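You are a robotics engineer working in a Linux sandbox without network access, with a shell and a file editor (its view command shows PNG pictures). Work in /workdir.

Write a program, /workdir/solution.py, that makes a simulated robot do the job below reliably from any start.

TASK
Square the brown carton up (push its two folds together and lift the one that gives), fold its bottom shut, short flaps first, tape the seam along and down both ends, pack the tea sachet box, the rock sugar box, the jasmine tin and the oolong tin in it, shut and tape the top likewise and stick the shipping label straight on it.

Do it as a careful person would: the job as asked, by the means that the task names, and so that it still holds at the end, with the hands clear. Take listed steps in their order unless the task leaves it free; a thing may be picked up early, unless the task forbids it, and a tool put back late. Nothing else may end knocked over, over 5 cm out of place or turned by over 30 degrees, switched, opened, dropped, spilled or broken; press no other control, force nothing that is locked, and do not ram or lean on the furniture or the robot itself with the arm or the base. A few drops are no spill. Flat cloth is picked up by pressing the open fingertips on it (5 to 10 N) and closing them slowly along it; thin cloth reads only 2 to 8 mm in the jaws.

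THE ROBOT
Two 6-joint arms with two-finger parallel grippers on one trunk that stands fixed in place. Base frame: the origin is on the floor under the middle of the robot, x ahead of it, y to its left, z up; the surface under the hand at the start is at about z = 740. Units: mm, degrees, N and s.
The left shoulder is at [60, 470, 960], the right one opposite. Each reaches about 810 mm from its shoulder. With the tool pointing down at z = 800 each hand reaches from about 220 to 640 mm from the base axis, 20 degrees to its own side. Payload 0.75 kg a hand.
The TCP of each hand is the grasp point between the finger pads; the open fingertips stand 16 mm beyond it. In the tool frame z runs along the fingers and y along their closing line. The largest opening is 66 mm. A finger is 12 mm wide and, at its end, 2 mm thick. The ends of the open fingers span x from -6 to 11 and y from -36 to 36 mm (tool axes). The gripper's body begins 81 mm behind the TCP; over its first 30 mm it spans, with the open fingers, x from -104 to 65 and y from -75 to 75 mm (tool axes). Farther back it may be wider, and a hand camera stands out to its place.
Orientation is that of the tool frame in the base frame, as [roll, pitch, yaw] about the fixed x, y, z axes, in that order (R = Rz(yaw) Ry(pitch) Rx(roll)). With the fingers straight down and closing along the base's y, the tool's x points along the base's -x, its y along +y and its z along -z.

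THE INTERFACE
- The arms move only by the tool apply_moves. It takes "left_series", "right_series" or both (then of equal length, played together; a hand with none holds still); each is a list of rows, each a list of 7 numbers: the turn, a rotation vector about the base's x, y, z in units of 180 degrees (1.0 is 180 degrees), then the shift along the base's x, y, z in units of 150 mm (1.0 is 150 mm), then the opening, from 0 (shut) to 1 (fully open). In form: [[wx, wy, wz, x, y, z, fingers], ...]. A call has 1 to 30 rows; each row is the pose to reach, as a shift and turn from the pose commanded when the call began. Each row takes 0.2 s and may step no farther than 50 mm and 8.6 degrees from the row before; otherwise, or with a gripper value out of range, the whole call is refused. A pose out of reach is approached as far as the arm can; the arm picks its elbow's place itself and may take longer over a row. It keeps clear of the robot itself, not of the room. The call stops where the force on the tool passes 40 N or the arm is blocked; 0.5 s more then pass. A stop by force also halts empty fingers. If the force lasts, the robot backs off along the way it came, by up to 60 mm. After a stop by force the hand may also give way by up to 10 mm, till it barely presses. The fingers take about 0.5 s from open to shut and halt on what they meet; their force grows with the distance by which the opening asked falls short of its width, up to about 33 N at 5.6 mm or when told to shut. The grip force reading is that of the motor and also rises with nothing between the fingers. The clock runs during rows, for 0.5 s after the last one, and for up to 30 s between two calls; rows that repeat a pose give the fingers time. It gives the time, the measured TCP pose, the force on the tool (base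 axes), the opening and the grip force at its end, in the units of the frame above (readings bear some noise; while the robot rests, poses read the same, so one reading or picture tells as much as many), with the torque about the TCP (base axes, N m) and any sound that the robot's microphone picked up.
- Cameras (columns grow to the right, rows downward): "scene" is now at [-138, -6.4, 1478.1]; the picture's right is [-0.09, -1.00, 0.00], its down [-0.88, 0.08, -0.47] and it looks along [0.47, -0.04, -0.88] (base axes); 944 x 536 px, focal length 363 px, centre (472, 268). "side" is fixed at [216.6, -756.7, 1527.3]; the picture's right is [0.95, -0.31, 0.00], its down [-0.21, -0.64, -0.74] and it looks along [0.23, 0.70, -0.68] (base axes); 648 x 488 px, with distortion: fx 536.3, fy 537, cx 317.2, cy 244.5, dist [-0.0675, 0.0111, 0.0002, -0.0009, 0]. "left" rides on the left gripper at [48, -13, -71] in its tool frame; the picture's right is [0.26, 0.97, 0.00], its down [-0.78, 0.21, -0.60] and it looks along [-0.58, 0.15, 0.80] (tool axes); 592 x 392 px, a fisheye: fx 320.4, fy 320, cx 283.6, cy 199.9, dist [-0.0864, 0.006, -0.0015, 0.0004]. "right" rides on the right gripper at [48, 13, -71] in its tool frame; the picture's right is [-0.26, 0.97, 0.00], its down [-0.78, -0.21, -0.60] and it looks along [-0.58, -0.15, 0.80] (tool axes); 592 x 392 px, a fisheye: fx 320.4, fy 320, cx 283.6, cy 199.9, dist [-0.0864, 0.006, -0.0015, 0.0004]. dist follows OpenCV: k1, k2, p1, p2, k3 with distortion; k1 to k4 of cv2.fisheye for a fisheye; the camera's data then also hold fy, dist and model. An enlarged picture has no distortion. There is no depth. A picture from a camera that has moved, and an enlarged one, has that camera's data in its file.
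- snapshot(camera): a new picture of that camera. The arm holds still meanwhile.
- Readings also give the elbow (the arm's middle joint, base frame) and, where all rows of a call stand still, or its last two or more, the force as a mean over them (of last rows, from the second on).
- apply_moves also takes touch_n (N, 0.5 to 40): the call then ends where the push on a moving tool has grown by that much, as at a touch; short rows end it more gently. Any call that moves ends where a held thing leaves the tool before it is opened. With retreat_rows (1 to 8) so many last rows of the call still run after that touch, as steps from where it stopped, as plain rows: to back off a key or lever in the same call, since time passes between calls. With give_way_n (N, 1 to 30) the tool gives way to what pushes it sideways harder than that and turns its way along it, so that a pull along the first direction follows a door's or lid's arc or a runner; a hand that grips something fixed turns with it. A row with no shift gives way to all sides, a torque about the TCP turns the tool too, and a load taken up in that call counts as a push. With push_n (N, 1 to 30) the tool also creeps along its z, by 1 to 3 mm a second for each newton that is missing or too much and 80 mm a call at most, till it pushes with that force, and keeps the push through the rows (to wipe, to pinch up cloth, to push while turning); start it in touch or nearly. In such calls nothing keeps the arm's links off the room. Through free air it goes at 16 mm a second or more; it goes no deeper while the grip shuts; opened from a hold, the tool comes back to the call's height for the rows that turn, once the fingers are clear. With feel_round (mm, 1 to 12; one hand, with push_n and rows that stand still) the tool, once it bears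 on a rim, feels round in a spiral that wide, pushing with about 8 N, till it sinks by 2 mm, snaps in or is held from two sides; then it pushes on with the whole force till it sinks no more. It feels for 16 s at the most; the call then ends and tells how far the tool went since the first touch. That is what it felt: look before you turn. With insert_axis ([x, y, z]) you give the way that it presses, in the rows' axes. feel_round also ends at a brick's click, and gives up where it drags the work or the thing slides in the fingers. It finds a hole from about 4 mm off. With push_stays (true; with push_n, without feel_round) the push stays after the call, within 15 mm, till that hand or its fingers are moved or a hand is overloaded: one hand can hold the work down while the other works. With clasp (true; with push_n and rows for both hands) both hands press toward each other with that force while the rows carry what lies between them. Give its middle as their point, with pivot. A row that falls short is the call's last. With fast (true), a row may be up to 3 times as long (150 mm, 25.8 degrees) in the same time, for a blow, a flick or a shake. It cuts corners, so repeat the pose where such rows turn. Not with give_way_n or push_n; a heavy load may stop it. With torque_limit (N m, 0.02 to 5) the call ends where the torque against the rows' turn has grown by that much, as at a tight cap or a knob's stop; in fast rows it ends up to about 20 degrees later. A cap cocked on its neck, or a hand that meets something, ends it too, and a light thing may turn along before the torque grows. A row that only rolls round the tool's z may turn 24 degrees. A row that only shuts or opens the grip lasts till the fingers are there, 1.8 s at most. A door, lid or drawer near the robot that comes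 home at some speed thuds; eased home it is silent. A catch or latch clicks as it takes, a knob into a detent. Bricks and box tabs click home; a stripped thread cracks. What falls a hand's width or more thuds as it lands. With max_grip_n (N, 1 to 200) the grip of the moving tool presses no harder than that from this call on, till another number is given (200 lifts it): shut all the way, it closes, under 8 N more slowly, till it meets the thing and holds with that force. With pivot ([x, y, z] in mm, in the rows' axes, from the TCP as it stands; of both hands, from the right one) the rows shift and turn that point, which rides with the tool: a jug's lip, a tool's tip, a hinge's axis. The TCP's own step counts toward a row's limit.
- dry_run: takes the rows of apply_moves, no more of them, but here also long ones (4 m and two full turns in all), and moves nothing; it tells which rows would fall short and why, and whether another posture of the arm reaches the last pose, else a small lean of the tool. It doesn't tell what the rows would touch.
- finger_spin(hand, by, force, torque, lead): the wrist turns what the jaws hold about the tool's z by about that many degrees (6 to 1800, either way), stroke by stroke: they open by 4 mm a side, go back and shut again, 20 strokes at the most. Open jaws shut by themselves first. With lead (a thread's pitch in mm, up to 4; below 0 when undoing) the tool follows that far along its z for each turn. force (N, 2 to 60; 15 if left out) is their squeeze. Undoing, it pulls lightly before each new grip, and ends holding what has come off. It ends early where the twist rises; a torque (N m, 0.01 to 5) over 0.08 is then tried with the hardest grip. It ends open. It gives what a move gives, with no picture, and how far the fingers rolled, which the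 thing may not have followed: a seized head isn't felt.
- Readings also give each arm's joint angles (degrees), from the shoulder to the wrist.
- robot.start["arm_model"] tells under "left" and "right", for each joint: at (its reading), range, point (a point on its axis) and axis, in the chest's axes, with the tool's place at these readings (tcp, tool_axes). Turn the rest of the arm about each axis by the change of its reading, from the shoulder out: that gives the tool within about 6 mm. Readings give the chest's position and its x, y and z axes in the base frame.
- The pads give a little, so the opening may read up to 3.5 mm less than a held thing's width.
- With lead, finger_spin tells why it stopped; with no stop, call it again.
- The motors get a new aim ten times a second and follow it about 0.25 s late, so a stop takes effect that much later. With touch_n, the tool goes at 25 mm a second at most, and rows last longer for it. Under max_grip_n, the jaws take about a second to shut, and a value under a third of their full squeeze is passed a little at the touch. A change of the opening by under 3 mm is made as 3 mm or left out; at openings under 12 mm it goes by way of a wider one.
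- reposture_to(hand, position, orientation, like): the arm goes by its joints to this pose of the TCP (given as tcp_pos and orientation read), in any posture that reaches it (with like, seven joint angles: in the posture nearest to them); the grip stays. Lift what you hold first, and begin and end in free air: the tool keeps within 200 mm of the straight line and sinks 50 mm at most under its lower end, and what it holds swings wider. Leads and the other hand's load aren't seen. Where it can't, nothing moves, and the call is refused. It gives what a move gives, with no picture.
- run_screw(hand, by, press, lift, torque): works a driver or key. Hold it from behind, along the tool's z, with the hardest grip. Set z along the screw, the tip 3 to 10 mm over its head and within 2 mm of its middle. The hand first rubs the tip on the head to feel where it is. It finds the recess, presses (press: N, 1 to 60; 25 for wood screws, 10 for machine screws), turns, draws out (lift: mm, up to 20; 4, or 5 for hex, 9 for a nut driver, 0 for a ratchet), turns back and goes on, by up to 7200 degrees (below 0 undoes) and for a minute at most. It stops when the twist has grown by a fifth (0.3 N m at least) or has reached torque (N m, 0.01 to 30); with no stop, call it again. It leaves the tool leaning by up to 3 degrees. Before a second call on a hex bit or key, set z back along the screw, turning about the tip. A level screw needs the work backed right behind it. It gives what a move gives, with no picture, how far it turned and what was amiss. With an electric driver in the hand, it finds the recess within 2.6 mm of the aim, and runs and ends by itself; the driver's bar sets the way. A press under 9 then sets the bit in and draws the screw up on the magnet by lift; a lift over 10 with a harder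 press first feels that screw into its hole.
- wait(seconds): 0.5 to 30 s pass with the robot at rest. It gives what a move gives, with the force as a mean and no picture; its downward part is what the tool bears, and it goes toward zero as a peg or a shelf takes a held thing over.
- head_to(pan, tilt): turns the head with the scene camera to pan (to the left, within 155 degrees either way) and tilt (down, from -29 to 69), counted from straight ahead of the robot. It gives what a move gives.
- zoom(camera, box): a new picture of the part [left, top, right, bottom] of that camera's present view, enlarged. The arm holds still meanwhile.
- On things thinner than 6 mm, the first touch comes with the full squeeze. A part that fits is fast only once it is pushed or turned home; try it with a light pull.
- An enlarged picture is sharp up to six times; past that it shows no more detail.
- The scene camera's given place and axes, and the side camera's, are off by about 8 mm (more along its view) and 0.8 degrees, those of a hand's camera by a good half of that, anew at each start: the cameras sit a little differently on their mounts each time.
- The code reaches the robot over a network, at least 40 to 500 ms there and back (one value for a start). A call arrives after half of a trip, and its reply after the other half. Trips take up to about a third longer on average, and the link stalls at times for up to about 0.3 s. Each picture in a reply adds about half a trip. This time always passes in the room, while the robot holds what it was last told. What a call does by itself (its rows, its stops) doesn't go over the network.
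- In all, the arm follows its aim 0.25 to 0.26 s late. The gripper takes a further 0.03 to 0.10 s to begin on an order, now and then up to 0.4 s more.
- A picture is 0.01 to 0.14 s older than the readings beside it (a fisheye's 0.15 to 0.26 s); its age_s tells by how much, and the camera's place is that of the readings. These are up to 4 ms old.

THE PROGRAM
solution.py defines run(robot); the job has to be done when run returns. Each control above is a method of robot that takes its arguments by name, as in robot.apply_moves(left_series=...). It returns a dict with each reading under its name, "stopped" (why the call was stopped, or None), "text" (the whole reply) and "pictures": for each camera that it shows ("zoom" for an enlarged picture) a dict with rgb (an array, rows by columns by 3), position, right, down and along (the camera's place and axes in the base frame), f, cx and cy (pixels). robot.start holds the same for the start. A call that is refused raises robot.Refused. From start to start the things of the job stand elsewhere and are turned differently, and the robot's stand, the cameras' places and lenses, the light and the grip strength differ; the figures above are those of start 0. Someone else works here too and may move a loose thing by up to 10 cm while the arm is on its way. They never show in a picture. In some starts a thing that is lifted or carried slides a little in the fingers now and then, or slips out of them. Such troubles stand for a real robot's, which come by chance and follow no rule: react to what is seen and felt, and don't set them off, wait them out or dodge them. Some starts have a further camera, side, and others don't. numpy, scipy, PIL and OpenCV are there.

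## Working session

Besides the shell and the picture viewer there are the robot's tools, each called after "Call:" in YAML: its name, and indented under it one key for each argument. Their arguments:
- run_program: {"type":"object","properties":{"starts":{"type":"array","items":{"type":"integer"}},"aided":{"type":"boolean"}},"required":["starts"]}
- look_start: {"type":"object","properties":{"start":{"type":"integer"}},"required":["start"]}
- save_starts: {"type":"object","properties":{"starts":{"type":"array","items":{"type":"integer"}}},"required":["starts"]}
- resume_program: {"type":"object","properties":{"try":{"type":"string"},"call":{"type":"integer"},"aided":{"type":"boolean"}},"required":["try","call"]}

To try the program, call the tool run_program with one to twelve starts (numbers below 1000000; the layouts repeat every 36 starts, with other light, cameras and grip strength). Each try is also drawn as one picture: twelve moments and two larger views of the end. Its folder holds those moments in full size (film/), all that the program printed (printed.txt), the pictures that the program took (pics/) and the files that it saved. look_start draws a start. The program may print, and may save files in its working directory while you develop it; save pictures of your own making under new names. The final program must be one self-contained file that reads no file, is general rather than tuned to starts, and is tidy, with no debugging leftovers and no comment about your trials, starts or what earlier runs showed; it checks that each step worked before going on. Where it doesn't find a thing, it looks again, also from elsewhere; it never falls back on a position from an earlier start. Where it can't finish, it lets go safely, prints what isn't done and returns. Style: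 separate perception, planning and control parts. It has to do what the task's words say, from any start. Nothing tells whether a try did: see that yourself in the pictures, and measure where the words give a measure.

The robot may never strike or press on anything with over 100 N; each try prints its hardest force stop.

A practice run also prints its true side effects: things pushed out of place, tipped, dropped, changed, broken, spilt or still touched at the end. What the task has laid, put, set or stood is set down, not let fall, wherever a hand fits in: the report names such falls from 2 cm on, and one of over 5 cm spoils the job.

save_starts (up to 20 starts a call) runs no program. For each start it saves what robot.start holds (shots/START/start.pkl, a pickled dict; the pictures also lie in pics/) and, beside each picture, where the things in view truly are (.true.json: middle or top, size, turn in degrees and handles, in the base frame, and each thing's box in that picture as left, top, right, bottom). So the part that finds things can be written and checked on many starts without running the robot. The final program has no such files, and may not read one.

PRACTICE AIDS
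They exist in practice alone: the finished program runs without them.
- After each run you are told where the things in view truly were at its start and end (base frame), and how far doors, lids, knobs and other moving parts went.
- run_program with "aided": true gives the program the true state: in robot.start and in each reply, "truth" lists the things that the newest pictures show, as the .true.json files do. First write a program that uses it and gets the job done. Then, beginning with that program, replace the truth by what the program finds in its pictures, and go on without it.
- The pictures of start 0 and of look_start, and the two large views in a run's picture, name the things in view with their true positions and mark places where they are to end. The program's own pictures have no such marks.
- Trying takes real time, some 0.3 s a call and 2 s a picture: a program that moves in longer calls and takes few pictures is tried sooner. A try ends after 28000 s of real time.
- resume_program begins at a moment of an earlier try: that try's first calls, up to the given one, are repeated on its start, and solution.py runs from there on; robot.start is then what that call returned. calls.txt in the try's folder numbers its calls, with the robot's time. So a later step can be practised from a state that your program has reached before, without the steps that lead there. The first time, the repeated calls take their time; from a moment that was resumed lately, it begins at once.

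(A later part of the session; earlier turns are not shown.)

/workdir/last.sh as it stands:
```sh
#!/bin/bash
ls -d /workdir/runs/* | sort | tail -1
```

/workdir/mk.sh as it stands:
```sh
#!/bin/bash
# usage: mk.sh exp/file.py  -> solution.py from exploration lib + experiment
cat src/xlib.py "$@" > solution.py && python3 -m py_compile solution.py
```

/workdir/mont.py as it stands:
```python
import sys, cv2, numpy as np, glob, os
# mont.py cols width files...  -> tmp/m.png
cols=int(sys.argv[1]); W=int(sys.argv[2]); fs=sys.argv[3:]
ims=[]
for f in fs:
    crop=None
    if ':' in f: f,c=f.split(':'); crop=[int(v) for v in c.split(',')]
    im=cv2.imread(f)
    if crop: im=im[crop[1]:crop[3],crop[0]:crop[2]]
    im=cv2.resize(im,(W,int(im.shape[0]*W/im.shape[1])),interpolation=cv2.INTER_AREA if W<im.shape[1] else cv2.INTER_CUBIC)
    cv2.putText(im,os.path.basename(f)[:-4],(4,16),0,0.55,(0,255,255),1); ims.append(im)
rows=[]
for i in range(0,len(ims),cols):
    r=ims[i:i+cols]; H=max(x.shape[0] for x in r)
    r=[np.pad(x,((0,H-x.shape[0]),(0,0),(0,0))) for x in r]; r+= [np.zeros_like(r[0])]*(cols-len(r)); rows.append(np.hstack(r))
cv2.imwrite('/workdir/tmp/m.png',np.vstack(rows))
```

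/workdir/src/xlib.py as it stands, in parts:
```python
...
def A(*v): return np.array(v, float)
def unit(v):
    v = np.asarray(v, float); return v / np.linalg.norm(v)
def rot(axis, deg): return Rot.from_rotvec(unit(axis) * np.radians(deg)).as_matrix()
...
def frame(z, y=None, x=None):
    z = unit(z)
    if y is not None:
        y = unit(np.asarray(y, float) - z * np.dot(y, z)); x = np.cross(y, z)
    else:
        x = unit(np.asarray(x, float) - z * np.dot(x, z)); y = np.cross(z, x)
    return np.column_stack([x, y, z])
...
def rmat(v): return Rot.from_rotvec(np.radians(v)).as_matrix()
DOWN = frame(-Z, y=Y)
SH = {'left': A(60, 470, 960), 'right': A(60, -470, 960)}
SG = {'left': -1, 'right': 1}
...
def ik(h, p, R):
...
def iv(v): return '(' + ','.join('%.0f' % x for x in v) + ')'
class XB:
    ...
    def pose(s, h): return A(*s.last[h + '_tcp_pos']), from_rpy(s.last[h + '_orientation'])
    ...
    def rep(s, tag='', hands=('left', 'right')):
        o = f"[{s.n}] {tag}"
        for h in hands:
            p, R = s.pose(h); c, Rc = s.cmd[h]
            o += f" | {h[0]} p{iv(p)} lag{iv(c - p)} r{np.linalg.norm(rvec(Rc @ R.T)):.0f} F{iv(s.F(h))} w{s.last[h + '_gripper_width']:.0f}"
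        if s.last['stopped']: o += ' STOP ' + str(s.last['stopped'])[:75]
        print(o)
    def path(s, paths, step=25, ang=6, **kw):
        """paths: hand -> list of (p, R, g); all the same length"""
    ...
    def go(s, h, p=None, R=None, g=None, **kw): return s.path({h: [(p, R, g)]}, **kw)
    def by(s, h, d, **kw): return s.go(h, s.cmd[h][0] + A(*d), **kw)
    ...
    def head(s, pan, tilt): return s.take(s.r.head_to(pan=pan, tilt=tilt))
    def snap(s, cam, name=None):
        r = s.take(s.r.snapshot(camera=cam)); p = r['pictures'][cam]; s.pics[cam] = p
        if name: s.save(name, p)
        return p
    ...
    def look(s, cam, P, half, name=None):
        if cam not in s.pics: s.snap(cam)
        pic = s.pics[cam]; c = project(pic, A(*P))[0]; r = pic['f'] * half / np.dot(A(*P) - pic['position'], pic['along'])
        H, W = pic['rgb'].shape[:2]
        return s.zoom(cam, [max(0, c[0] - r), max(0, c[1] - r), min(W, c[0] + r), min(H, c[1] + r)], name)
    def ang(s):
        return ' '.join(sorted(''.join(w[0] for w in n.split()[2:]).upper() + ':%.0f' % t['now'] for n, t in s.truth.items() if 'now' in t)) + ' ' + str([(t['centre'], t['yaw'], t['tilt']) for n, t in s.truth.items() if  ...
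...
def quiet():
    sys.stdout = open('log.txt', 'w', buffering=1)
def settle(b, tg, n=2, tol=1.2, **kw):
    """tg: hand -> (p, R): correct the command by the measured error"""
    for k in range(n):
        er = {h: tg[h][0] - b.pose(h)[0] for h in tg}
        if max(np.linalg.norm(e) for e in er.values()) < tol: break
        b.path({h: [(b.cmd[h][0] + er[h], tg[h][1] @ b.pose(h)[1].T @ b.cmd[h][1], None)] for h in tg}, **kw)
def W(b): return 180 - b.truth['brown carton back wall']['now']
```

Call:
run_program:
  starts: [5]
  aided: true

```text
start 5: the program ran to its end; ended at 117 s after 78 calls; force stops 0; side effects: none; picture: runs/019_start5/film.png
truly, at the start (base frame, mm): brown carton middle [380.0, 45.0, 742.0], turned -90.0 degrees; tea sachet box middle [346.0, 427.0, 761.0], turned 17.0 degrees; brown carton inside top [335.0, 45.0, 818.0], turned -90.0 degrees; rock sugar box middle [562.0, 319.0, 758.0], turned -14.0 degrees; jasmine tin middle [309.0, 283.0, 761.0], turned -109.0 degrees; oolong tin middle [415.0, 312.0, 761.0], turned -56.0 degrees; shipping label middle [535.0, -300.0, 815.0], turned -90.0 degrees; brown carton back wall middle [380.0, -105.0, 751.0], turned to 178.0 degrees (shut 90.0, open 0.0); brown carton back bottom flap middle [291.0, -105.0, 751.0], turned to 0.0 degrees (shut 90.0, open 0.0); brown carton right bottom flap middle [295.0, -140.0, 744.0], turned to -0.0 degrees (shut 90.0, open 0.0); brown carton back top flap middle [469.0, -105.0, 751.0], turned to 0.0 degrees (shut 90.0, open 0.0); brown carton front bottom flap middle [291.0, 45.0, 742.0], turned to 0.0 degrees (shut 90.0, open 0.0); brown carton left wall middle [380.0, 80.0, 748.0], turned to 2.0 degrees (shut 90.0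, open 0.0); brown carton left bottom flap middle [295.0, 80.0, 748.0], turned to 0.0 degrees (shut 90.0, open 0.0); brown carton front top flap middle [469.0, 45.0, 742.0], turned to 0.0 degrees (shut 90.0, open 0.0); brown carton left top flap middle [465.0, 80.0, 748.0], turned to 0.0 degrees (shut 90.0, open 0.0)
truly, at the end (base frame, mm): brown carton middle [382.0, 58.0, 742.0], turned -91.0 degrees; tea sachet box middle [346.0, 427.0, 761.0], turned 17.0 degrees; brown carton inside top [337.0, 58.0, 818.0], turned -91.0 degrees; rock sugar box middle [562.0, 319.0, 758.0], turned -14.0 degrees; jasmine tin middle [309.0, 283.0, 761.0], turned -109.0 degrees; oolong tin middle [415.0, 312.0, 761.0], turned -56.0 degrees; shipping label middle [535.0, -300.0, 815.0], turned -90.0 degrees; brown carton left wall middle [382.0, 93.0, 748.0], turned to 2.0 degrees (shut 90.0, open 0.0); brown carton right wall middle [380.0, -127.0, 744.0], turned to 2.0 degrees (shut 90.0, open 0.0); brown carton left bottom flap middle [297.0, 94.0, 748.0], turned to 0.0 degrees (shut 90.0, open 0.0); brown carton left top flap middle [467.0, 92.0, 748.0], turned to 0.0 degrees (shut 90.0, open 0.0); brown carton right bottom flap middle [295.0, -126.0, 744.0], turned to -0.0 degrees (shut 90.0, open 0.0); brown carton back wall middle [381.0, -92.0, 751.0], turned to 178.0 degrees (shut 90.0, open 0.0); brown carton front bottom flap middle [293.0, 59.0, 742.0], turned to 0.0 degrees (shut 90.0, open 0.0); brown carton front top flap middle [471.0, 57.0, 742.0], turned to 0.0 degrees (shut 90.0, open 0.0); brown carton back bottom flap middle [292.0, -91.0, 751.0], turned to 0.0 degrees (shut 90.0, open 0.0)
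truly, parts that move: brown carton back wall turns from 90 (shut) to 0 (open) degrees: 178 at the start, 178 to 178 on the way, 178 at the end; brown carton back bottom flap turns from 90 (shut) to 0 (open) degrees: 0 at the start, 0 to 0 on the way, 0 at the end; brown carton right bottom flap turns from 90 (shut) to 0 (open) degrees: -0 at the start, -0 to -0 on the way, -0 at the end; brown carton back top flap turns from 90 (shut) to 0 (open) degrees: 0 at the start, 0 to 0 on the way, 0 at the end; brown carton front bottom flap turns from 90 (shut) to 0 (open) degrees: 0 at the start, 0 to 0 on the way, 0 at the end; brown carton left wall turns from 90 (shut) to 0 (open) degrees: 2 at the start, 2 to 2 on the way, 2 at the end; brown carton left bottom flap turns from 90 (shut) to 0 (open) degrees: 0 at the start, 0 to 0 on the way, 0 at the end; brown carton front top flap turns from 90 (shut) to 0 (open) degrees: 0 at the start, 0 to 0 on the way, 0 at the end
```

```bash
cd /workdir; cat $(./last.sh)/log.txt
```

```text
left table 4.137197705527228
right table 4.33719770552716
[11] hr 5 ov 10 dz [-0.2, 3.2] | l p(380,172,761) lag(5,-9,3) r2 F(-3,6,6) w6 | r p(380,-232,765) lag(0,3,-13) r2 F(-4,-2,1) w6
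[12] push dz [-0.3, 5.0] | l p(381,168,761) lag(4,-12,3) r2 F(-4,7,6) w6 | r p(381,-219,766) lag(-1,4,-14) r1 F(-3,-2,1) w6
[13] lift | l p(381,167,761) lag(4,-11,3) r2 F(-2,6,6) w6 | r p(377,-218,796) lag(3,7,1) r3 F(-0,0,-2) w6
   W 2.0 BF:-0 [([380.0, 49.0, 742.0], -90.0, 0)]
   moved [0. 4. 9.] 2.0
[20] hr 3.5 ov 10 dz [0.1, 1.6] | l p(380,174,761) lag(8,-8,4) r2 F(-2,3,1) w6 | r p(380,-229,763) lag(1,4,-13) r2 F(-2,-2,2) w6
[21] push dz [-0.3, 2.0] | l p(382,168,761) lag(6,-9,5) r2 F(-4,4,3) w6 | r p(381,-217,763) lag(0,6,-13) r2 F(-3,-4,0) w6
[22] lift | l p(382,168,761) lag(6,-9,5) r2 F(-3,3,1) w6 | r p(376,-214,793) lag(5,7,2) r3 F(-2,-1,-2) w6
   W 2.0 BF:-0 [([380.0, 50.0, 742.0], -90.0, 0)]
   moved [0. 1. 9.] 2.0
[29] hr 6.5 ov 10 dz [0.5, 6.2] | l p(380,175,762) lag(7,-8,4) r2 F(-3,2,2) w6 | r p(380,-228,768) lag(0,4,-14) r1 F(-4,-2,2) w6
[30] push dz [0.3, 5.9] | l p(381,168,762) lag(5,-8,5) r2 F(-3,3,2) w6 | r p(380,-216,767) lag(0,6,-13) r1 F(-2,-3,0) w6
[31] lift | l p(381,168,762) lag(5,-8,5) r2 F(-3,2,1) w6 | r p(376,-214,797) lag(4,7,2) r3 F(-1,-1,-3) w6
   W 2.0 BF:-0 [([380.0, 51.0, 742.0], -90.0, 0)]
   moved [0. 1. 9.] 2.0
[38] hr 2 ov 10 dz [-0.1, 0.6] | l p(381,176,761) lag(7,-8,5) r2 F(-3,3,3) w6 | r p(380,-227,762) lag(-1,4,-14) r1 F(-3,-2,2) w6
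[39] push dz [-0.1, 0.4] | l p(383,171,761) lag(5,-10,5) r2 F(-3,4,4) w6 | r p(380,-214,762) lag(-1,6,-13) r1 F(-4,-4,3) w6
[40] lift | l p(383,171,761) lag(4,-10,5) r2 F(-3,5,4) w6 | r p(375,-212,791) lag(4,7,2) r3 F(0,0,-3) w6
   W 2.0 BF:-0 [([380.0, 53.0, 742.0], -90.0, 0)]
   moved [0. 2. 9.] 2.0
[47] hr 8 ov 10 dz [0.2, 7.8] | l p(382,178,761) lag(7,-8,4) r2 F(-3,1,1) w6 | r p(381,-224,769) lag(-0,6,-13) r1 F(-3,-2,1) w6
[48] push dz [-0.2, 8.5] | l p(383,172,761) lag(5,-10,5) r2 F(-4,5,6) w6 | r p(382,-212,770) lag(-2,8,-13) r1 F(-3,-5,1) w6
[49] lift | l p(383,171,761) lag(5,-9,4) r2 F(-3,3,2) w6 | r p(377,-209,800) lag(4,8,2) r3 F(-0,-0,-2) w6
   W 2.0 BF:-0 [([380.0, 54.0, 742.0], -90.0, 0)]
   moved [0. 1. 9.] 2.0
[56] hr 5 ov 6 dz [1.0, 4.0] | l p(381,179,762) lag(6,-8,4) r2 F(-2,0,1) w6 | r p(381,-223,765) lag(-0,5,-13) r1 F(-3,-2,1) w6
[57] push dz [-0.1, 6.2] | l p(380,175,761) lag(7,-10,5) r2 F(-3,4,3) w6 | r p(381,-213,768) lag(-0,5,-14) r1 F(-3,-2,1) w6
[58] lift | l p(380,175,761) lag(7,-9,5) r2 F(-2,2,1) w6 | r p(377,-211,796) lag(4,7,2) r3 F(-0,-1,-3) w6
   W 2.0 BF:-0 [([380.0, 55.0, 742.0], -90.0, 0)]
   moved [0. 1. 9.] 2.0
[65] hr 5 ov 15 dz [1.0, 4.3] | l p(382,180,762) lag(6,-10,5) r2 F(-2,2,1) w6 | r p(378,-222,766) lag(1,5,-13) r1 F(-2,-2,1) w6
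[66] push dz [0.1, 3.0] | l p(382,173,761) lag(5,-13,6) r2 F(-4,8,4) w6 | r p(381,-210,764) lag(-2,12,-11) r1 F(-2,-9,2) w6
[67] lift | l p(382,173,761) lag(5,-13,6) r2 F(-3,8,2) w6 | r p(376,-207,794) lag(3,13,3) r3 F(-0,-5,-3) w6
   W 2.0 BF:-0 [([379.0, 56.0, 749.0], -91.0, 4)]
   moved [1. 2. 9.] 2.0
[74] hr 0 ov 10 dz [-0.3, 0.3] | l p(384,181,761) lag(6,-9,5) r2 F(-3,4,4) w6 | r p(380,-222,762) lag(-1,9,-15) r1 F(-5,-8,9) w6
[75] push dz [0.1, 0.5] | l p(385,174,761) lag(5,-9,5) r2 F(-2,5,2) w6 | r p(384,-211,762) lag(-4,11,-14) r1 F(-2,-9,9) w6
[76] lift | l p(385,174,761) lag(5,-9,5) r2 F(-3,5,3) w6 | r p(375,-207,788) lag(5,12,4) r3 F(-0,-2,-2) w6
   W 2.0 BF:-0 [([380.0, 57.0, 749.0], -91.0, 4)]
   moved [-1.  1.  9.] 2.0
```

```bash
cd /workdir; cat > exp/e15.py <<'EOF'
def folds(b):
    c = A(*b.truth['brown carton back wall']['pivot']); d = A(*b.truth['brown carton left wall']['pivot']); u = unit((d - c) * A(1, 1, 0))
    return c + u * 370, c, u
def run(robot):
    quiet()
    b = XB(robot)
    b.head(0, 52); b.snap('scene')
    zt = {}; tilt = 18
    for i, (hl, hr, F) in enumerate(((0, 5, 15), (0, 3, 15), (0, 7, 15), (2, 5, 15), (0, 5, 25))):
        a, c, u = folds(b); w = np.cross(u, Z); a[2] = c[2] = 740
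        R = {'left': rot(w, -tilt) @ frame(-Z, x=u), 'right': rot(w, tilt) @ frame(-Z, x=-u)}
        tip = A(-6, 0, 16)
        P = {'left': a + u * 8 + Z * 3.7 - R['left'] @ tip, 'right': c - u * 10 + Z * 3.7 - R['right'] @ tip}
        b.path({h: [(P[h] + Z * 30, R[h], 0.1)] for h in SH})
        settle(b, {h: (P[h] + Z * 18, R[h]) for h in SH}, n=1)
        if not zt:
            for h in SH:
                c0 = b.cmd[h]; p0 = b.pose(h)[0]
                b.by(h, (0, 0, -25), touch_n=6); zt[h] = b.pose(h)[0][2]; print(h, 'table', zt[h] - P[h][2]); b.cmd[h] = (c0[0] + Z * (b.pose(h)[0] - p0)[2], c0[1])
                b.by(h, (0, 0, 35))
        P['left'][2] = zt['left'] + 0.3 + hl; P['right'][2] = zt['right'] + hr
        settle(b, {h: (P[h] + Z * 6, R[h]) for h in SH}, n=1)
        P['left'] -= u * 7; P['right'] += u * 7
        settle(b, {h: (P[h], R[h]) for h in SH}, n=2); b.rep(f'hl {hl} hr {hr} F {F} dz {[float(round(b.pose(h)[0][2] - zt[h], 1)) for h in SH]}')
        L, C = b.cmd['left'][0].copy(), b.cmd['right'][0].copy()
        for k in range(5):
            f = (b.F('left') - b.F('right')) @ u / 2
            if f > F - 3: break
            d = np.clip((F - f) * 0.8, 2, 7)
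            L -= u * d; C += u * d
            b.path({'left': [(L, None, None)], 'right': [(C, None, None)]}, step=4)
        b.rep(f'push dz {[float(round(b.pose(h)[0][2] - zt[h], 1)) for h in SH]}')
        if i == 0:
            for h in SH: p, Rm = b.pose(h); b.look(h, p + Rm @ A(0, 0, 16), 18, h + 'z')
        b.go('right', C + Z * 40 + u * 3, step=6); b.rep('lift'); print('   W', W(b), b.ang()[-40:])
        b.go('right', C + Z * 6, step=8)
        b.path({'left': [(L + u * 30, None, None)], 'right': [(C - u * 35, None, None)]}, step=8)
        a2, c2, u2 = folds(b); print('   moved', (c2 - c), W(b))
        if np.linalg.norm((a2 - a)[:2]) > 14 or abs(c2[2] - 749) > 6: break
EOF
./mk.sh exp/e15.py
```

```text
(no output)
```

Call:
run_program:
  starts: [5]
  aided: true

```text
start 5: the program ran to its end; ended at 88 s after 64 calls; force stops 0; side effects: none; picture: runs/020_start5/film.png
truly, at the start (base frame, mm): brown carton middle [380.0, 45.0, 742.0], turned -90.0 degrees; tea sachet box middle [346.0, 427.0, 761.0], turned 17.0 degrees; brown carton inside top [335.0, 45.0, 818.0], turned -90.0 degrees; rock sugar box middle [562.0, 319.0, 758.0], turned -14.0 degrees; jasmine tin middle [309.0, 283.0, 761.0], turned -109.0 degrees; oolong tin middle [415.0, 312.0, 761.0], turned -56.0 degrees; shipping label middle [535.0, -300.0, 815.0], turned -90.0 degrees; brown carton back wall middle [380.0, -105.0, 751.0], turned to 178.0 degrees (shut 90.0, open 0.0); brown carton back bottom flap middle [291.0, -105.0, 751.0], turned to 0.0 degrees (shut 90.0, open 0.0); brown carton right bottom flap middle [295.0, -140.0, 744.0], turned to -0.0 degrees (shut 90.0, open 0.0); brown carton back top flap middle [469.0, -105.0, 751.0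], turned to 0.0 degrees (shut 90.0, open 0.0); brown carton front bottom flap middle [291.0, 45.0, 742.0], turned to 0.0 degrees (shut 90.0, open 0.0); brown carton left wall middle [380.0, 80.0, 748.0], turned to 2.0 degrees (shut 90.0, open 0.0); brown carton left bottom flap middle [295.0, 80.0, 748.0], turned to 0.0 degrees (shut 90.0, open 0.0); brown carton front top flap middle [469.0, 45.0, 742.0], turned to 0.0 degrees (shut 90.0, open 0.0); brown carton left top flap middle [465.0, 80.0, 748.0], turned to 0.0 degrees (shut 90.0, open 0.0)
truly, at the end (base frame, mm): brown carton middle [390.0, 33.0, 742.0], turned -92.0 degrees; tea sachet box middle [346.0, 427.0, 761.0], turned 17.0 degrees; brown carton inside top [345.0, 35.0, 818.0], turned -92.0 degrees; rock sugar box middle [562.0, 319.0, 758.0], turned -14.0 degrees; jasmine tin middle [309.0, 283.0, 761.0], turned -109.0 degrees; oolong tin middle [415.0, 312.0, 761.0], turned -56.0 degrees; shipping label middle [535.0, -300.0, 815.0], turned -90.0 degrees; brown carton left wall middle [391.0, 68.0, 748.0], turned to 2.0 degrees (shut 90.0, open 0.0); brown carton right wall middle [382.0, -152.0, 744.0], turned to 2.0 degrees (shut 90.0, open 0.0); brown carton left bottom flap middle [306.0, 71.0, 748.0], turned to 0.0 degrees (shut 90.0, open 0.0); brown carton left top flap middle [476.0, 64.0, 748.0], turned to 0.0 degrees (shut 90.0, open 0.0); brown carton right bottom flap middle [298.0, -149.0, 744.0], turned to -0.0 degrees (shut 90.0, open 0.0); brown carton back wall middle [384.0, -117.0, 751.0], turned to 178.0 degrees (shut 90.0, open 0.0); brown carton right top flap middle [467.0, -156.0, 744.0], turned to -0.0 degrees (shut 90.0, open 0.0); brown carton front bottom flap middle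 [301.0, 36.0, 742.0], turned to 0.0 degrees (shut 90.0, open 0.0); brown carton front top flap middle [479.0, 29.0, 742.0], turned to 0.1 degrees (shut 90.0, open 0.0)
truly, parts that move: brown carton back wall turns from 90 (shut) to 0 (open) degrees: 178 at the start, 176.8 to 178 on the way, 178 at the end; brown carton back bottom flap turns from 90 (shut) to 0 (open) degrees: 0 at the start, 0 to 0 on the way, 0 at the end; brown carton right bottom flap turns from 90 (shut) to 0 (open) degrees: -0 at the start, -0 to -0 on the way, -0 at the end; brown carton back top flap turns from 90 (shut) to 0 (open) degrees: 0 at the start, 0 to 0 on the way, 0 at the end; brown carton front bottom flap turns from 90 (shut) to 0 (open) degrees: 0 at the start, 0 to 0 on the way, 0 at the end; brown carton left wall turns from 90 (shut) to 0 (open) degrees: 2 at the start, 2 to 3.2 on the way, 2 at the end; brown carton left bottom flap turns from 90 (shut) to 0 (open) degrees: 0 at the start, 0 to 0 on the way, 0 at the end; brown carton front top flap turns from 90 (shut) to 0 (open) degrees: 0 at the start, 0 to 0.1 on the way, 0.1 at the end
```

```bash
cd /workdir; cat $(./last.sh)/log.txt; python3 mont.py 2 500 $(./last.sh)/{leftz,rightz}.png
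```

```text
left table 4.137197705527228
right table 4.33719770552716
[11] hl 0 hr 5 F 15 dz [-0.3, 3.6] | l p(382,167,761) lag(5,-9,4) r2 F(-4,4,2) w6 | r p(380,-229,765) lag(0,3,-13) r1 F(-3,-2,1) w6
[13] push dz [-0.1, 1.3] | l p(384,160,761) lag(3,-17,4) r2 F(-6,14,10) w5 | r p(382,-223,763) lag(-2,11,-11) r1 F(-3,-11,1) w6
[18] lift | l p(384,158,761) lag(3,-15,4) r2 F(-2,11,7) w6 | r p(377,-222,786) lag(3,13,6) r3 F(-1,-8,-3) w6
   W 2.0  RW:2 [([380.0, 43.0, 748.0], -91.0, 4)]
   moved [-1. -3.  9.] 2.0
[25] hl 0 hr 3 F 15 dz [0.8, 1.6] | l p(382,163,762) lag(7,-8,5) r2 F(-3,2,2) w6 | r p(380,-232,763) lag(1,4,-13) r2 F(-3,-2,1) w6
[27] push dz [-0.2, 0.8] | l p(384,156,761) lag(4,-16,6) r2 F(-5,13,7) w6 | r p(382,-227,762) lag(-2,13,-12) r1 F(-4,-13,5) w6
[28] lift | l p(385,155,761) lag(3,-14,6) r2 F(-3,12,6) w6 | r p(376,-225,785) lag(4,14,5) r3 F(-0,-8,-3) w6
   W 2.0  RW:2 [([382.0, 39.0, 748.0], -91.0, 3)]
   moved [ 2. -3.  9.] 2.0
[35] hl 0 hr 7 F 15 dz [0.1, 5.2] | l p(384,160,761) lag(7,-7,4) r2 F(-2,2,1) w6 | r p(379,-234,767) lag(0,2,-14) r1 F(-2,-1,1) w6
[38] push dz [-0.1, 2.7] | l p(390,153,761) lag(1,-17,4) r2 F(-2,13,10) w6 | r p(381,-230,764) lag(-2,14,-11) r2 F(-4,-12,1) w6
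[39] lift | l p(390,152,761) lag(0,-16,4) r2 F(-2,12,8) w6 | r p(376,-228,788) lag(3,15,5) r3 F(0,-8,-3) w6
   W 2.0  RW:2 [([386.0, 36.0, 748.0], -91.0, 3)]
   moved [ 4. -3.  9.] 2.0
[46] hl 2 hr 5 F 15 dz [2.8, 2.7] | l p(387,156,764) lag(8,-7,6) r2 F(-3,1,1) w6 | r p(383,-238,764) lag(2,3,-12) r2 F(-2,-2,1) w6
[49] push dz [0.4, 1.1] | l p(392,150,762) lag(3,-19,8) r3 F(-6,16,6) w6 | r p(387,-233,762) lag(-2,16,-11) r2 F(-4,-16,5) w6
[50] lift | l p(393,149,762) lag(2,-18,8) r3 F(-4,13,5) w6 | r p(382,-231,786) lag(4,17,6) r3 F(0,-10,-3) w6
   W 2.0  RW:2 [([388.0, 34.0, 748.0], -92.0, 3)]
   moved [-3. -2.  9.] 2.0
[57] hl 0 hr 5 F 25 dz [0.1, 4.4] | l p(390,155,761) lag(8,-5,4) r2 F(-6,3,6) w6 | r p(383,-238,766) lag(0,3,-13) r1 F(-3,-1,1) w6
[61] push dz [-0.1, 1.1] | l p(398,149,761) lag(-1,-25,4) r3 F(-10,26,19) w4 | r p(387,-232,762) lag(-3,22,-10) r2 F(-7,-25,7) w6
[62] lift | l p(400,148,761) lag(-2,-24,4) r3 F(-7,23,15) w5 | r p(381,-231,784) lag(3,24,9) r4 F(-2,-18,-3) w6
   W 2.0  RW:2 [([391.0, 33.0, 748.0], -93.0, 3)]
   moved [-3. -1.  9.] 2.0
```

View /workdir/tmp/m.png

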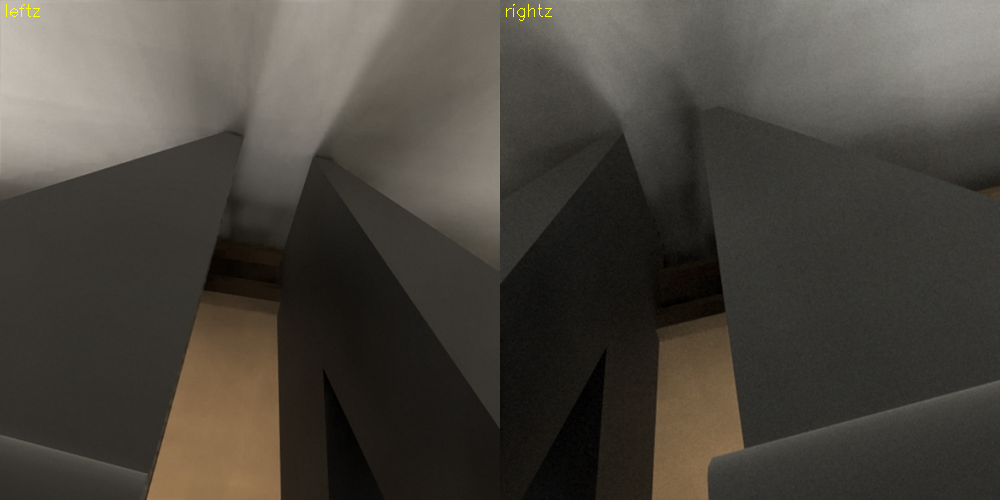

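```bash
cd /workdir; cat > exp/e16.py <<'EOF'
def folds(b):
    c = A(*b.truth['brown carton back wall']['pivot']); d = A(*b.truth['brown carton left wall']['pivot']); u = unit((d - c) * A(1, 1, 0))
    return c + u * 370, c, u
def run(robot):
    quiet()
    b = XB(robot)
    b.head(0, 52); b.snap('scene')
    for i, (tl, tr, hr, F) in enumerate(((12, -8, 4, 15), (16, -8, 4, 15), (8, -8, 4, 15), (12, -8, 4, 25), (12, -15, 4, 15), (12, 18, 11, 15), (12, 18, 9, 15))):
        a, c, u = folds(b); w = np.cross(u, Z); a[2] = c[2] = 740
        R = {'left': rot(w, -tl) @ frame(-Z, x=u), 'right': rot(w, tr) @ frame(-Z, x=-u)}
        tip = A(-6, 0, 16)
        P = {'left': a + u * 8 + Z * 3.7 - R['left'] @ tip, 'right': c - u * 12 + Z * 3.7 - R['right'] @ tip}
        b.path({h: [(P[h] + Z * 30, R[h], 0.1)] for h in SH})
        settle(b, {h: (P[h] + Z * 18, R[h]) for h in SH}, n=1)
        zt = {}
        for h in SH:
            c0 = b.cmd[h]; p0 = b.pose(h)[0]
            b.by(h, (0, 0, -28), touch_n=6); zt[h] = b.pose(h)[0][2]; b.cmd[h] = (c0[0] + Z * (b.pose(h)[0] - p0)[2], c0[1])
            b.by(h, (0, 0, 38))
        print('table', [float(round(zt[h] - P[h][2] + 3.7, 1)) for h in SH])
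        P['left'][2] = zt['left'] + 0.3; P['right'][2] = zt['right'] + hr
        settle(b, {h: (P[h] + Z * 6, R[h]) for h in SH}, n=1)
        P['left'] -= u * 7; P['right'] += u * 7
        settle(b, {h: (P[h], R[h]) for h in SH}, n=2)
        L, C = b.cmd['left'][0].copy(), b.cmd['right'][0].copy()
        for k in range(5):
            f = (b.F('left') - b.F('right')) @ u / 2
            if f > F - 3: break
            d = np.clip((F - f) * 0.8, 2, 7)
            L -= u * d; C += u * d
            b.path({'left': [(L, None, None)], 'right': [(C, None, None)]}, step=4)
        b.rep(f'{tl} {tr} {hr} {F} push dz {[float(round(b.pose(h)[0][2] - zt[h], 1)) for h in SH]}')
        b.go('right', C + Z * 40 + u * 3, step=6); b.rep('lift'); print('   W', W(b), b.ang()[-40:])
        b.go('right', C + Z * 6, step=8)
        b.path({'left': [(L + u * 30, None, None)], 'right': [(C - u * 35, None, None)]}, step=8)
        a2, c2, u2 = folds(b)
        if np.linalg.norm((a2 - a)[:2]) > 14 or abs(c2[2] - 749) > 6: print('   moved', (c2 - c), W(b)); break
EOF
./mk.sh exp/e16.py
```

```text
(no output)
```

Call:
run_program:
  starts: [5]
  aided: true

```text
start 5: the program ran to its end; ended at 51 s after 34 calls; force stops 0; side effects: parcel back is still touched; picture: runs/021_start5/film.png
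truly, at the start (base frame, mm): brown carton middle [380.0, 45.0, 742.0], turned -90.0 degrees; tea sachet box middle [346.0, 427.0, 761.0], turned 17.0 degrees; brown carton inside top [335.0, 45.0, 818.0], turned -90.0 degrees; rock sugar box middle [562.0, 319.0, 758.0], turned -14.0 degrees; jasmine tin middle [309.0, 283.0, 761.0], turned -109.0 degrees; oolong tin middle [415.0, 312.0, 761.0], turned -56.0 degrees; shipping label middle [535.0, -300.0, 815.0], turned -90.0 degrees; brown carton back wall middle [380.0, -105.0, 751.0], turned to 178.0 degrees (shut 90.0, open 0.0); brown carton back bottom flap middle [291.0, -105.0, 751.0], turned to 0.0 degrees (shut 90.0, open 0.0); brown carton right bottom flap middle [295.0, -140.0, 744.0], turned to -0.0 degrees (shut 90.0, open 0.0); brown carton back top flap middle [469.0, -105.0, 751.0], turned to 0.0 degrees (shut 90.0, open 0.0); brown carton front bottom flap middle [291.0, 45.0, 742.0], turned to 0.0 degrees (shut 90.0, open 0.0); brown carton left wall middle [380.0, 80.0, 748.0], turned to 2.0 degrees (shut 90.0, open 0.0); brown carton left bottom flap middle [295.0, 80.0, 748.0], turned to 0.0 degrees (shut 90.0, open 0.0); brown carton front top flap middle [469.0, 45.0, 742.0], turned to 0.0 degrees (shut 90.0, open 0.0); brown carton left top flap middle [465.0, 80.0, 748.0], turned to 0.0 degrees (shut 90.0, open 0.0)
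truly, at the end (base frame, mm): brown carton middle [383.0, 15.0, 746.0], turned -91.0 degrees; tea sachet box middle [346.0, 427.0, 761.0], turned 17.0 degrees; brown carton inside top [338.0, 13.0, 822.0], turned -91.0 degrees; rock sugar box middle [562.0, 319.0, 758.0], turned -14.0 degrees; jasmine tin middle [309.0, 283.0, 761.0], turned -109.0 degrees; oolong tin middle [415.0, 312.0, 761.0], turned -56.0 degrees; shipping label middle [535.0, -300.0, 815.0], turned -90.0 degrees; brown carton right wall middle [379.0, -171.0, 742.0], turned to 2.0 degrees (shut 90.0, open 0.0); brown carton back wall middle [380.0, -135.0, 749.0], turned to 178.0 degrees (shut 90.0, open 0.0); brown carton left wall middle [384.0, 49.0, 753.0], turned to 2.0 degrees (shut 90.0, open 0.0); brown carton right top flap middle [464.0, -172.0, 742.0], turned to 0.0 degrees (shut 90.0, open 0.0); brown carton right bottom flap middle [294.0, -168.0, 742.0], turned to 0.0 degrees (shut 90.0, open 0.0); brown carton back top flap middle [468.0, -137.0, 749.0], turned to 0.0 degrees (shut 90.0, open 0.0); brown carton left bottom flap middle [299.0, 51.0, 753.0], turned to 0.0 degrees (shut 90.0, open 0.0); brown carton back bottom flap middle [291.0, -133.0, 749.0], turned to 0.0 degrees (shut 90.0, open 0.0); brown carton left top flap middle [469.0, 48.0, 753.0], turned to 0.0 degrees (shut 90.0, open 0.0)
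truly, parts that move: brown carton back wall turns from 90 (shut) to 0 (open) degrees: 178 at the start, 178 to 178 on the way, 178 at the end; brown carton back bottom flap turns from 90 (shut) to 0 (open) degrees: 0 at the start, 0 to 0 on the way, 0 at the end; brown carton right bottom flap turns from 90 (shut) to 0 (open) degrees: -0 at the start, -0 to -0 on the way, 0 at the end; brown carton back top flap turns from 90 (shut) to 0 (open) degrees: 0 at the start, 0 to 0 on the way, 0 at the end; brown carton front bottom flap turns from 90 (shut) to 0 (open) degrees: 0 at the start, 0 to 0 on the way, 0 at the end; brown carton left wall turns from 90 (shut) to 0 (open) degrees: 2 at the start, 2 to 2 on the way, 2 at the end; brown carton left bottom flap turns from 90 (shut) to 0 (open) degrees: 0 at the start, 0 to 0 on the way, 0 at the end; brown carton front top flap turns from 90 (shut) to 0 (open) degrees: 0 at the start, 0 to 0.1 on the way, 0.1 at the end
```

```bash
cd /workdir; cat $(./last.sh)/log.txt
```

```text
table [5.9, -0.6]
[14] 12 -8 4 15 push dz [-0.7, 3.6] | l p(385,157,760) lag(-3,-14,-7) r1 F(-7,18,12) w5 | r p(383,-214,760) lag(-1,12,-7) r1 F(-5,-13,4) w6
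[15] lift | l p(385,155,760) lag(-3,-12,-8) r1 F(-2,11,10) w6 | r p(380,-214,781) lag(2,15,12) r3 F(-0,-8,-2) w6
   W 2.0 BF:-0 [([381.0, 42.0, 748.0], -91.0, 3)]
table [11.5, 11.4]
[31] 16 -8 4 15 push dz [1.8, 2.3] | l p(386,126,767) lag(1,-4,7) r1 F(-3,3,3) w6 | r p(381,-191,770) lag(-0,3,6) r1 F(-3,-3,1) w6
[32] lift | l p(387,126,767) lag(0,-3,8) r1 F(-3,3,2) w6 | r p(377,-192,794) lag(4,7,22) r2 F(-0,-1,-3) w6
   W 2.0 BF:-0 [([383.0, 17.0, 742.0], -91.0, 0)]
   moved [ -3. -26.   4.] 2.0
```

```bash
cd /workdir; cat > exp/e17.py <<'EOF'
def folds(b):
    c = A(*b.truth['brown carton back wall']['pivot']); d = A(*b.truth['brown carton left wall']['pivot']); u = unit((d - c) * A(1, 1, 0))
    return c + u * 370, c, u
def run(robot):
    quiet()
    b = XB(robot)
    b.head(0, 52); b.snap('scene')
    zt = {}; tl = tr = 18
    for i, (hr, F) in enumerate(((8, 18), (9.5, 18), (6.5, 18), (11, 18), (8, 10), (9.5, 10), (8, 26))):
        a, c, u = folds(b); w = np.cross(u, Z); a[2] = c[2] = 740
        R = {'left': rot(w, -tl) @ frame(-Z, x=u), 'right': rot(w, tr) @ frame(-Z, x=-u)}
        tip = A(-6, 0, 16)
        P = {'left': a + u * 10 + Z * 3.7 - R['left'] @ tip, 'right': c - u * 10 + Z * 3.7 - R['right'] @ tip}
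        b.path({h: [(P[h] + Z * 30, R[h], 0.1)] for h in SH})
        settle(b, {h: (P[h] + Z * 18, R[h]) for h in SH}, n=1)
        if not zt:
            for h in SH:
                c0 = b.cmd[h]; p0 = b.pose(h)[0]
                b.by(h, (0, 0, -25), touch_n=6); zt[h] = b.pose(h)[0][2]; b.cmd[h] = (c0[0] + Z * (b.pose(h)[0] - p0)[2], c0[1])
                b.by(h, (0, 0, 35))
        P['left'][2] = zt['left'] + 0.3; P['right'][2] = zt['right'] + hr
        settle(b, {h: (P[h] + Z * 6, R[h]) for h in SH}, n=1)
        P['left'] -= u * 7; P['right'] += u * 7
        settle(b, {h: (P[h], R[h]) for h in SH}, n=2)
        L, C = b.cmd['left'][0].copy(), b.cmd['right'][0].copy()
        tr_ = []
        for k in range(7):
            f = (b.F('left') - b.F('right')) @ u / 2
            tr_.append((round(float(f)), round(float(b.pose('right')[0][2] - zt['right']), 1)))
            if f > F - 3: break
            d = np.clip((F - f) * 0.8, 2, 6)
            L -= u * d; C += u * d
            b.path({'left': [(L, None, None)], 'right': [(C, None, None)]}, step=4)
        print(hr, F, tr_, 'left dz %.1f' % (b.pose('left')[0][2] - zt['left']))
        if tr_[-1][0] > 6:
            b.go('right', C + Z * 40 + u * 3, step=6); print('   W', W(b), b.ang()[-40:], iv(b.F('right')))
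        b.go('right', C + Z * 6, step=8)
        b.path({'left': [(L + u * 30, None, None)], 'right': [(C - u * 35, None, None)]}, step=8)
        a2, c2, u2 = folds(b)
        if np.linalg.norm((a2 - a)[:2]) > 24 or abs(c2[2] - 749) > 6: print('   moved', (c2 - c), W(b)); break
EOF
./mk.sh exp/e17.py
```

```text
(no output)
```

Call:
run_program:
  starts: [5]
  aided: true

```text
start 5: the program ran to its end; ended at 118 s after 83 calls; force stops 0; side effects: none; picture: runs/022_start5/film.png
truly, at the start (base frame, mm): brown carton middle [380.0, 45.0, 742.0], turned -90.0 degrees; tea sachet box middle [346.0, 427.0, 761.0], turned 17.0 degrees; brown carton inside top [335.0, 45.0, 818.0], turned -90.0 degrees; rock sugar box middle [562.0, 319.0, 758.0], turned -14.0 degrees; jasmine tin middle [309.0, 283.0, 761.0], turned -109.0 degrees; oolong tin middle [415.0, 312.0, 761.0], turned -56.0 degrees; shipping label middle [535.0, -300.0, 815.0], turned -90.0 degrees; brown carton back wall middle [380.0, -105.0, 751.0], turned to 178.0 degrees (shut 90.0, open 0.0); brown carton back bottom flap middle [291.0, -105.0, 751.0], turned to 0.0 degrees (shut 90.0, open 0.0); brown carton right bottom flap middle [295.0, -140.0, 744.0], turned to -0.0 degrees (shut 90.0, open 0.0); brown carton back top flap middle [469.0, -105.0, 751.0], turned to 0.0 degrees (shut 90.0, open 0.0); brown carton front bottom flap middle [291.0, 45.0, 742.0], turned to 0.0 degrees (shut 90.0, open 0.0); brown carton left wall middle [380.0, 80.0, 748.0], turned to 2.0 degrees (shut 90.0, open 0.0); brown carton left bottom flap middle [295.0, 80.0, 748.0], turned to 0.0 degrees (shut 90.0, open 0.0); brown carton front top flap middle [469.0, 45.0, 742.0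], turned to 0.0 degrees (shut 90.0, open 0.0); brown carton left top flap middle [465.0, 80.0, 748.0], turned to 0.0 degrees (shut 90.0, open 0.0)
truly, at the end (base frame, mm): brown carton middle [387.0, 11.0, 742.0], turned -93.0 degrees; tea sachet box middle [346.0, 427.0, 761.0], turned 17.0 degrees; brown carton inside top [343.0, 13.0, 818.0], turned -93.0 degrees; rock sugar box middle [562.0, 319.0, 758.0], turned -14.0 degrees; jasmine tin middle [309.0, 283.0, 761.0], turned -109.0 degrees; oolong tin middle [415.0, 312.0, 761.0], turned -56.0 degrees; shipping label middle [535.0, -300.0, 815.0], turned -90.0 degrees; brown carton left wall middle [389.0, 46.0, 748.0], turned to 2.0 degrees (shut 90.0, open 0.0); brown carton right wall middle [378.0, -174.0, 744.0], turned to 2.0 degrees (shut 90.0, open 0.0); brown carton left bottom flap middle [304.0, 50.0, 748.0], turned to 0.0 degrees (shut 90.0, open 0.0); brown carton left top flap middle [474.0, 42.0, 748.0], turned to 0.0 degrees (shut 90.0, open 0.0); brown carton right bottom flap middle [293.0, -170.0, 744.0], turned to -0.0 degrees (shut 90.0, open 0.0); brown carton right top flap middle [463.0, -178.0, 744.0], turned to -0.0 degrees (shut 90.0, open 0.0); brown carton back wall middle [380.0, -139.0, 751.0], turned to 178.0 degrees (shut 90.0, open 0.0); brown carton front bottom flap middle [298.0, 15.0, 742.0], turned to 0.0 degrees (shut 90.0, open 0.0); brown carton front top flap middle [476.0, 6.0, 742.0], turned to 0.1 degrees (shut 90.0, open 0.0)
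truly, parts that move: brown carton back wall turns from 90 (shut) to 0 (open) degrees: 178 at the start, 169.2 to 178 on the way, 178 at the end; brown carton back bottom flap turns from 90 (shut) to 0 (open) degrees: 0 at the start, 0 to 0 on the way, 0 at the end; brown carton right bottom flap turns from 90 (shut) to 0 (open) degrees: -0 at the start, -0 to -0 on the way, -0 at the end; brown carton back top flap turns from 90 (shut) to 0 (open) degrees: 0 at the start, 0 to 0 on the way, 0 at the end; brown carton front bottom flap turns from 90 (shut) to 0 (open) degrees: 0 at the start, 0 to 0 on the way, 0 at the end; brown carton left wall turns from 90 (shut) to 0 (open) degrees: 2 at the start, 2 to 10.8 on the way, 2 at the end; brown carton left bottom flap turns from 90 (shut) to 0 (open) degrees: 0 at the start, 0 to 0 on the way, 0 at the end; brown carton front top flap turns from 90 (shut) to 0 (open) degrees: 0 at the start, 0 to 0.1 on the way, 0.1 at the end
```

```bash
cd /workdir; cat $(./last.sh)/log.txt
```

```text
8 18 [(4, 7.5), (4, 7.7), (9, 5.9), (18, 5.5)] left dz -0.5
   W 2.0 BF:-0 [([381.0, 44.0, 748.0], -91.0, 3)] (-1,-11,-2)
9.5 18 [(2, 7.9), (3, 9.7), (9, 10.4), (17, 10.2)] left dz -0.2
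   W 2.0 BF:-0 [([381.0, 31.0, 742.0], -91.0, 0)] (-1,-0,-3)
6.5 18 [(3, 6.2), (3, 6.0), (10, 4.9), (17, 4.4)] left dz -0.2
   W 2.0 BF:-0 [([383.0, 31.0, 749.0], -93.0, 3)] (-0,-9,-3)
11 18 [(2, 9.5), (2, 10.3), (3, 11.1), (10, 11.2), (19, 11.2)] left dz 0.6
   W 2.0 BF:-0 [([384.0, 16.0, 742.0], -91.0, 0)] (-0,-1,-3)
8 10 [(2, 7.8), (3, 7.0), (8, 5.6)] left dz 0.4
   W 2.0 BF:-0 [([384.0, 14.0, 749.0], -92.0, 4)] (-1,-3,-2)
9.5 10 [(1, 8.2), (2, 9.3), (7, 10.1)] left dz 0.8
   W 2.0 BF:-0 [([384.0, 10.0, 742.0], -92.0, 0)] (0,-1,-3)
8 26 [(1, 6.5), (2, 8.1), (8, 7.0), (14, 5.4), (23, 5.2)] left dz 0.0
   W 10.800000000000011 BF:-0 [([388.0, 10.0, 742.0], -94.0, 0)] (-1,-13,-3)
```

```bash
cd /workdir
cat > exp/e18.py <<'EOF'
def run(robot):
    quiet()
    import pickle
    b = XB(robot); rng = np.random.default_rng(1); D = []
    def rec(prev):
        for h in SH: D.append(dict(h=h, cmd=b.cmd[h], prev=prev[h], q=b.q(h), pose=b.pose(h), F=b.F(h), M=A(*b.last[h + '_moment'])))
    for i in range(16):
        tg = {}
        for h in SH:
            s = -SG[h]
            while True:
                p = A(rng.uniform(280, 450), s * rng.uniform(150, 330), rng.uniform(880, 1000))
                R = rmat(A(-s * rng.uniform(0, 50), rng.uniform(-30, 10), 0)) @ rot(Z, rng.uniform(-60, 60)) @ DOWN
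                q = ik(h, p, R)
                if q and q[0][4] > 25: break
            tg[h] = [(p, R, 1)]
        prev = {h: b.q(h) for h in SH}; b.path(tg); rec(prev)
        for k in range(2):
            prev = {h: b.q(h) for h in SH}
            b.path({h: [(b.cmd[h][0] + rng.normal(size=3) * (4, 12)[k], None, None)] for h in SH}); rec(prev)
    pickle.dump(D, open('D.pkl', 'wb')); print(b.last['text'])
EOF
./mk.sh exp/e18.py
```

```text
(no output)
```

Call:
run_program:
  starts: [5]

```text
start 5: the program ran to its end; ended at 83 s after 48 calls; force stops 0; side effects: none; picture: runs/023_start5/film.png
truly, at the start (base frame, mm): brown carton middle [380.0, 45.0, 742.0], turned -90.0 degrees; tea sachet box middle [346.0, 427.0, 761.0], turned 17.0 degrees; brown carton inside top [335.0, 45.0, 818.0], turned -90.0 degrees; rock sugar box middle [562.0, 319.0, 758.0], turned -14.0 degrees; jasmine tin middle [309.0, 283.0, 761.0], turned -109.0 degrees; oolong tin middle [415.0, 312.0, 761.0], turned -56.0 degrees; shipping label middle [535.0, -300.0, 815.0], turned -90.0 degrees; brown carton back wall middle [380.0, -105.0, 751.0], turned to 178.0 degrees (shut 90.0, open 0.0); brown carton back bottom flap middle [291.0, -105.0, 751.0], turned to 0.0 degrees (shut 90.0, open 0.0); brown carton right bottom flap middle [295.0, -140.0, 744.0], turned to -0.0 degrees (shut 90.0, open 0.0); brown carton back top flap middle [469.0, -105.0, 751.0], turned to 0.0 degrees (shut 90.0, open 0.0); brown carton front bottom flap middle [291.0, 45.0, 742.0], turned to 0.0 degrees (shut 90.0, open 0.0); brown carton left wall middle [380.0, 80.0, 748.0], turned to 2.0 degrees (shut 90.0, open 0.0); brown carton left bottom flap middle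 [295.0, 80.0, 748.0], turned to 0.0 degrees (shut 90.0, open 0.0); brown carton front top flap middle [469.0, 45.0, 742.0], turned to 0.0 degrees (shut 90.0, open 0.0); brown carton left top flap middle [465.0, 80.0, 748.0], turned to 0.0 degrees (shut 90.0, open 0.0)
truly, at the end (base frame, mm): brown carton middle [380.0, 45.0, 742.0], turned -90.0 degrees; tea sachet box middle [346.0, 427.0, 761.0], turned 17.0 degrees; brown carton inside top [335.0, 45.0, 818.0], turned -90.0 degrees; rock sugar box middle [562.0, 319.0, 758.0], turned -14.0 degrees; jasmine tin middle [309.0, 283.0, 761.0], turned -109.0 degrees; oolong tin middle [415.0, 312.0, 761.0], turned -56.0 degrees; shipping label middle [535.0, -300.0, 815.0], turned -90.0 degrees; brown carton right wall middle [380.0, -140.0, 744.0], turned to 2.0 degrees (shut 90.0, open 0.0); brown carton right bottom flap middle [295.0, -140.0, 744.0], turned to -0.0 degrees (shut 90.0, open 0.0); brown carton back wall middle [380.0, -105.0, 751.0], turned to 178.0 degrees (shut 90.0, open 0.0); brown carton back bottom flap middle [291.0, -105.0, 751.0], turned to 0.0 degrees (shut 90.0, open 0.0); brown carton back top flap middle [469.0, -105.0, 751.0], turned to 0.0 degrees (shut 90.0, open 0.0); label feeder middle [561.0, -300.0, 777.0], turned -90.0 degrees; brown carton left top flap middle [465.0, 80.0, 748.0], turned to 0.0 degrees (shut 90.0, open 0.0); red tape gun middle [414.0, -441.0, 769.0], turned 10.0 degrees; brown carton left wall middle [380.0, 80.0, 748.0], turned to 2.0 degrees (shut 90.0, open 0.0)
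truly, parts that move: brown carton back wall turns from 90 (shut) to 0 (open) degrees: 178 at the start, 178 to 178 on the way, 178 at the end; brown carton back bottom flap turns from 90 (shut) to 0 (open) degrees: 0 at the start, 0 to 0 on the way, 0 at the end; brown carton right bottom flap turns from 90 (shut) to 0 (open) degrees: -0 at the start, -0 to -0 on the way, -0 at the end; brown carton back top flap turns from 90 (shut) to 0 (open) degrees: 0 at the start, 0 to 0 on the way, 0 at the end; brown carton front bottom flap turns from 90 (shut) to 0 (open) degrees: 0 at the start, 0 to 0 on the way, 0 at the end; brown carton left wall turns from 90 (shut) to 0 (open) degrees: 2 at the start, 2 to 2 on the way, 2 at the end; brown carton left bottom flap turns from 90 (shut) to 0 (open) degrees: 0 at the start, 0 to 0 on the way, 0 at the end; brown carton front top flap turns from 90 (shut) to 0 (open) degrees: 0 at the start, 0 to 0 on the way, 0 at the end
```

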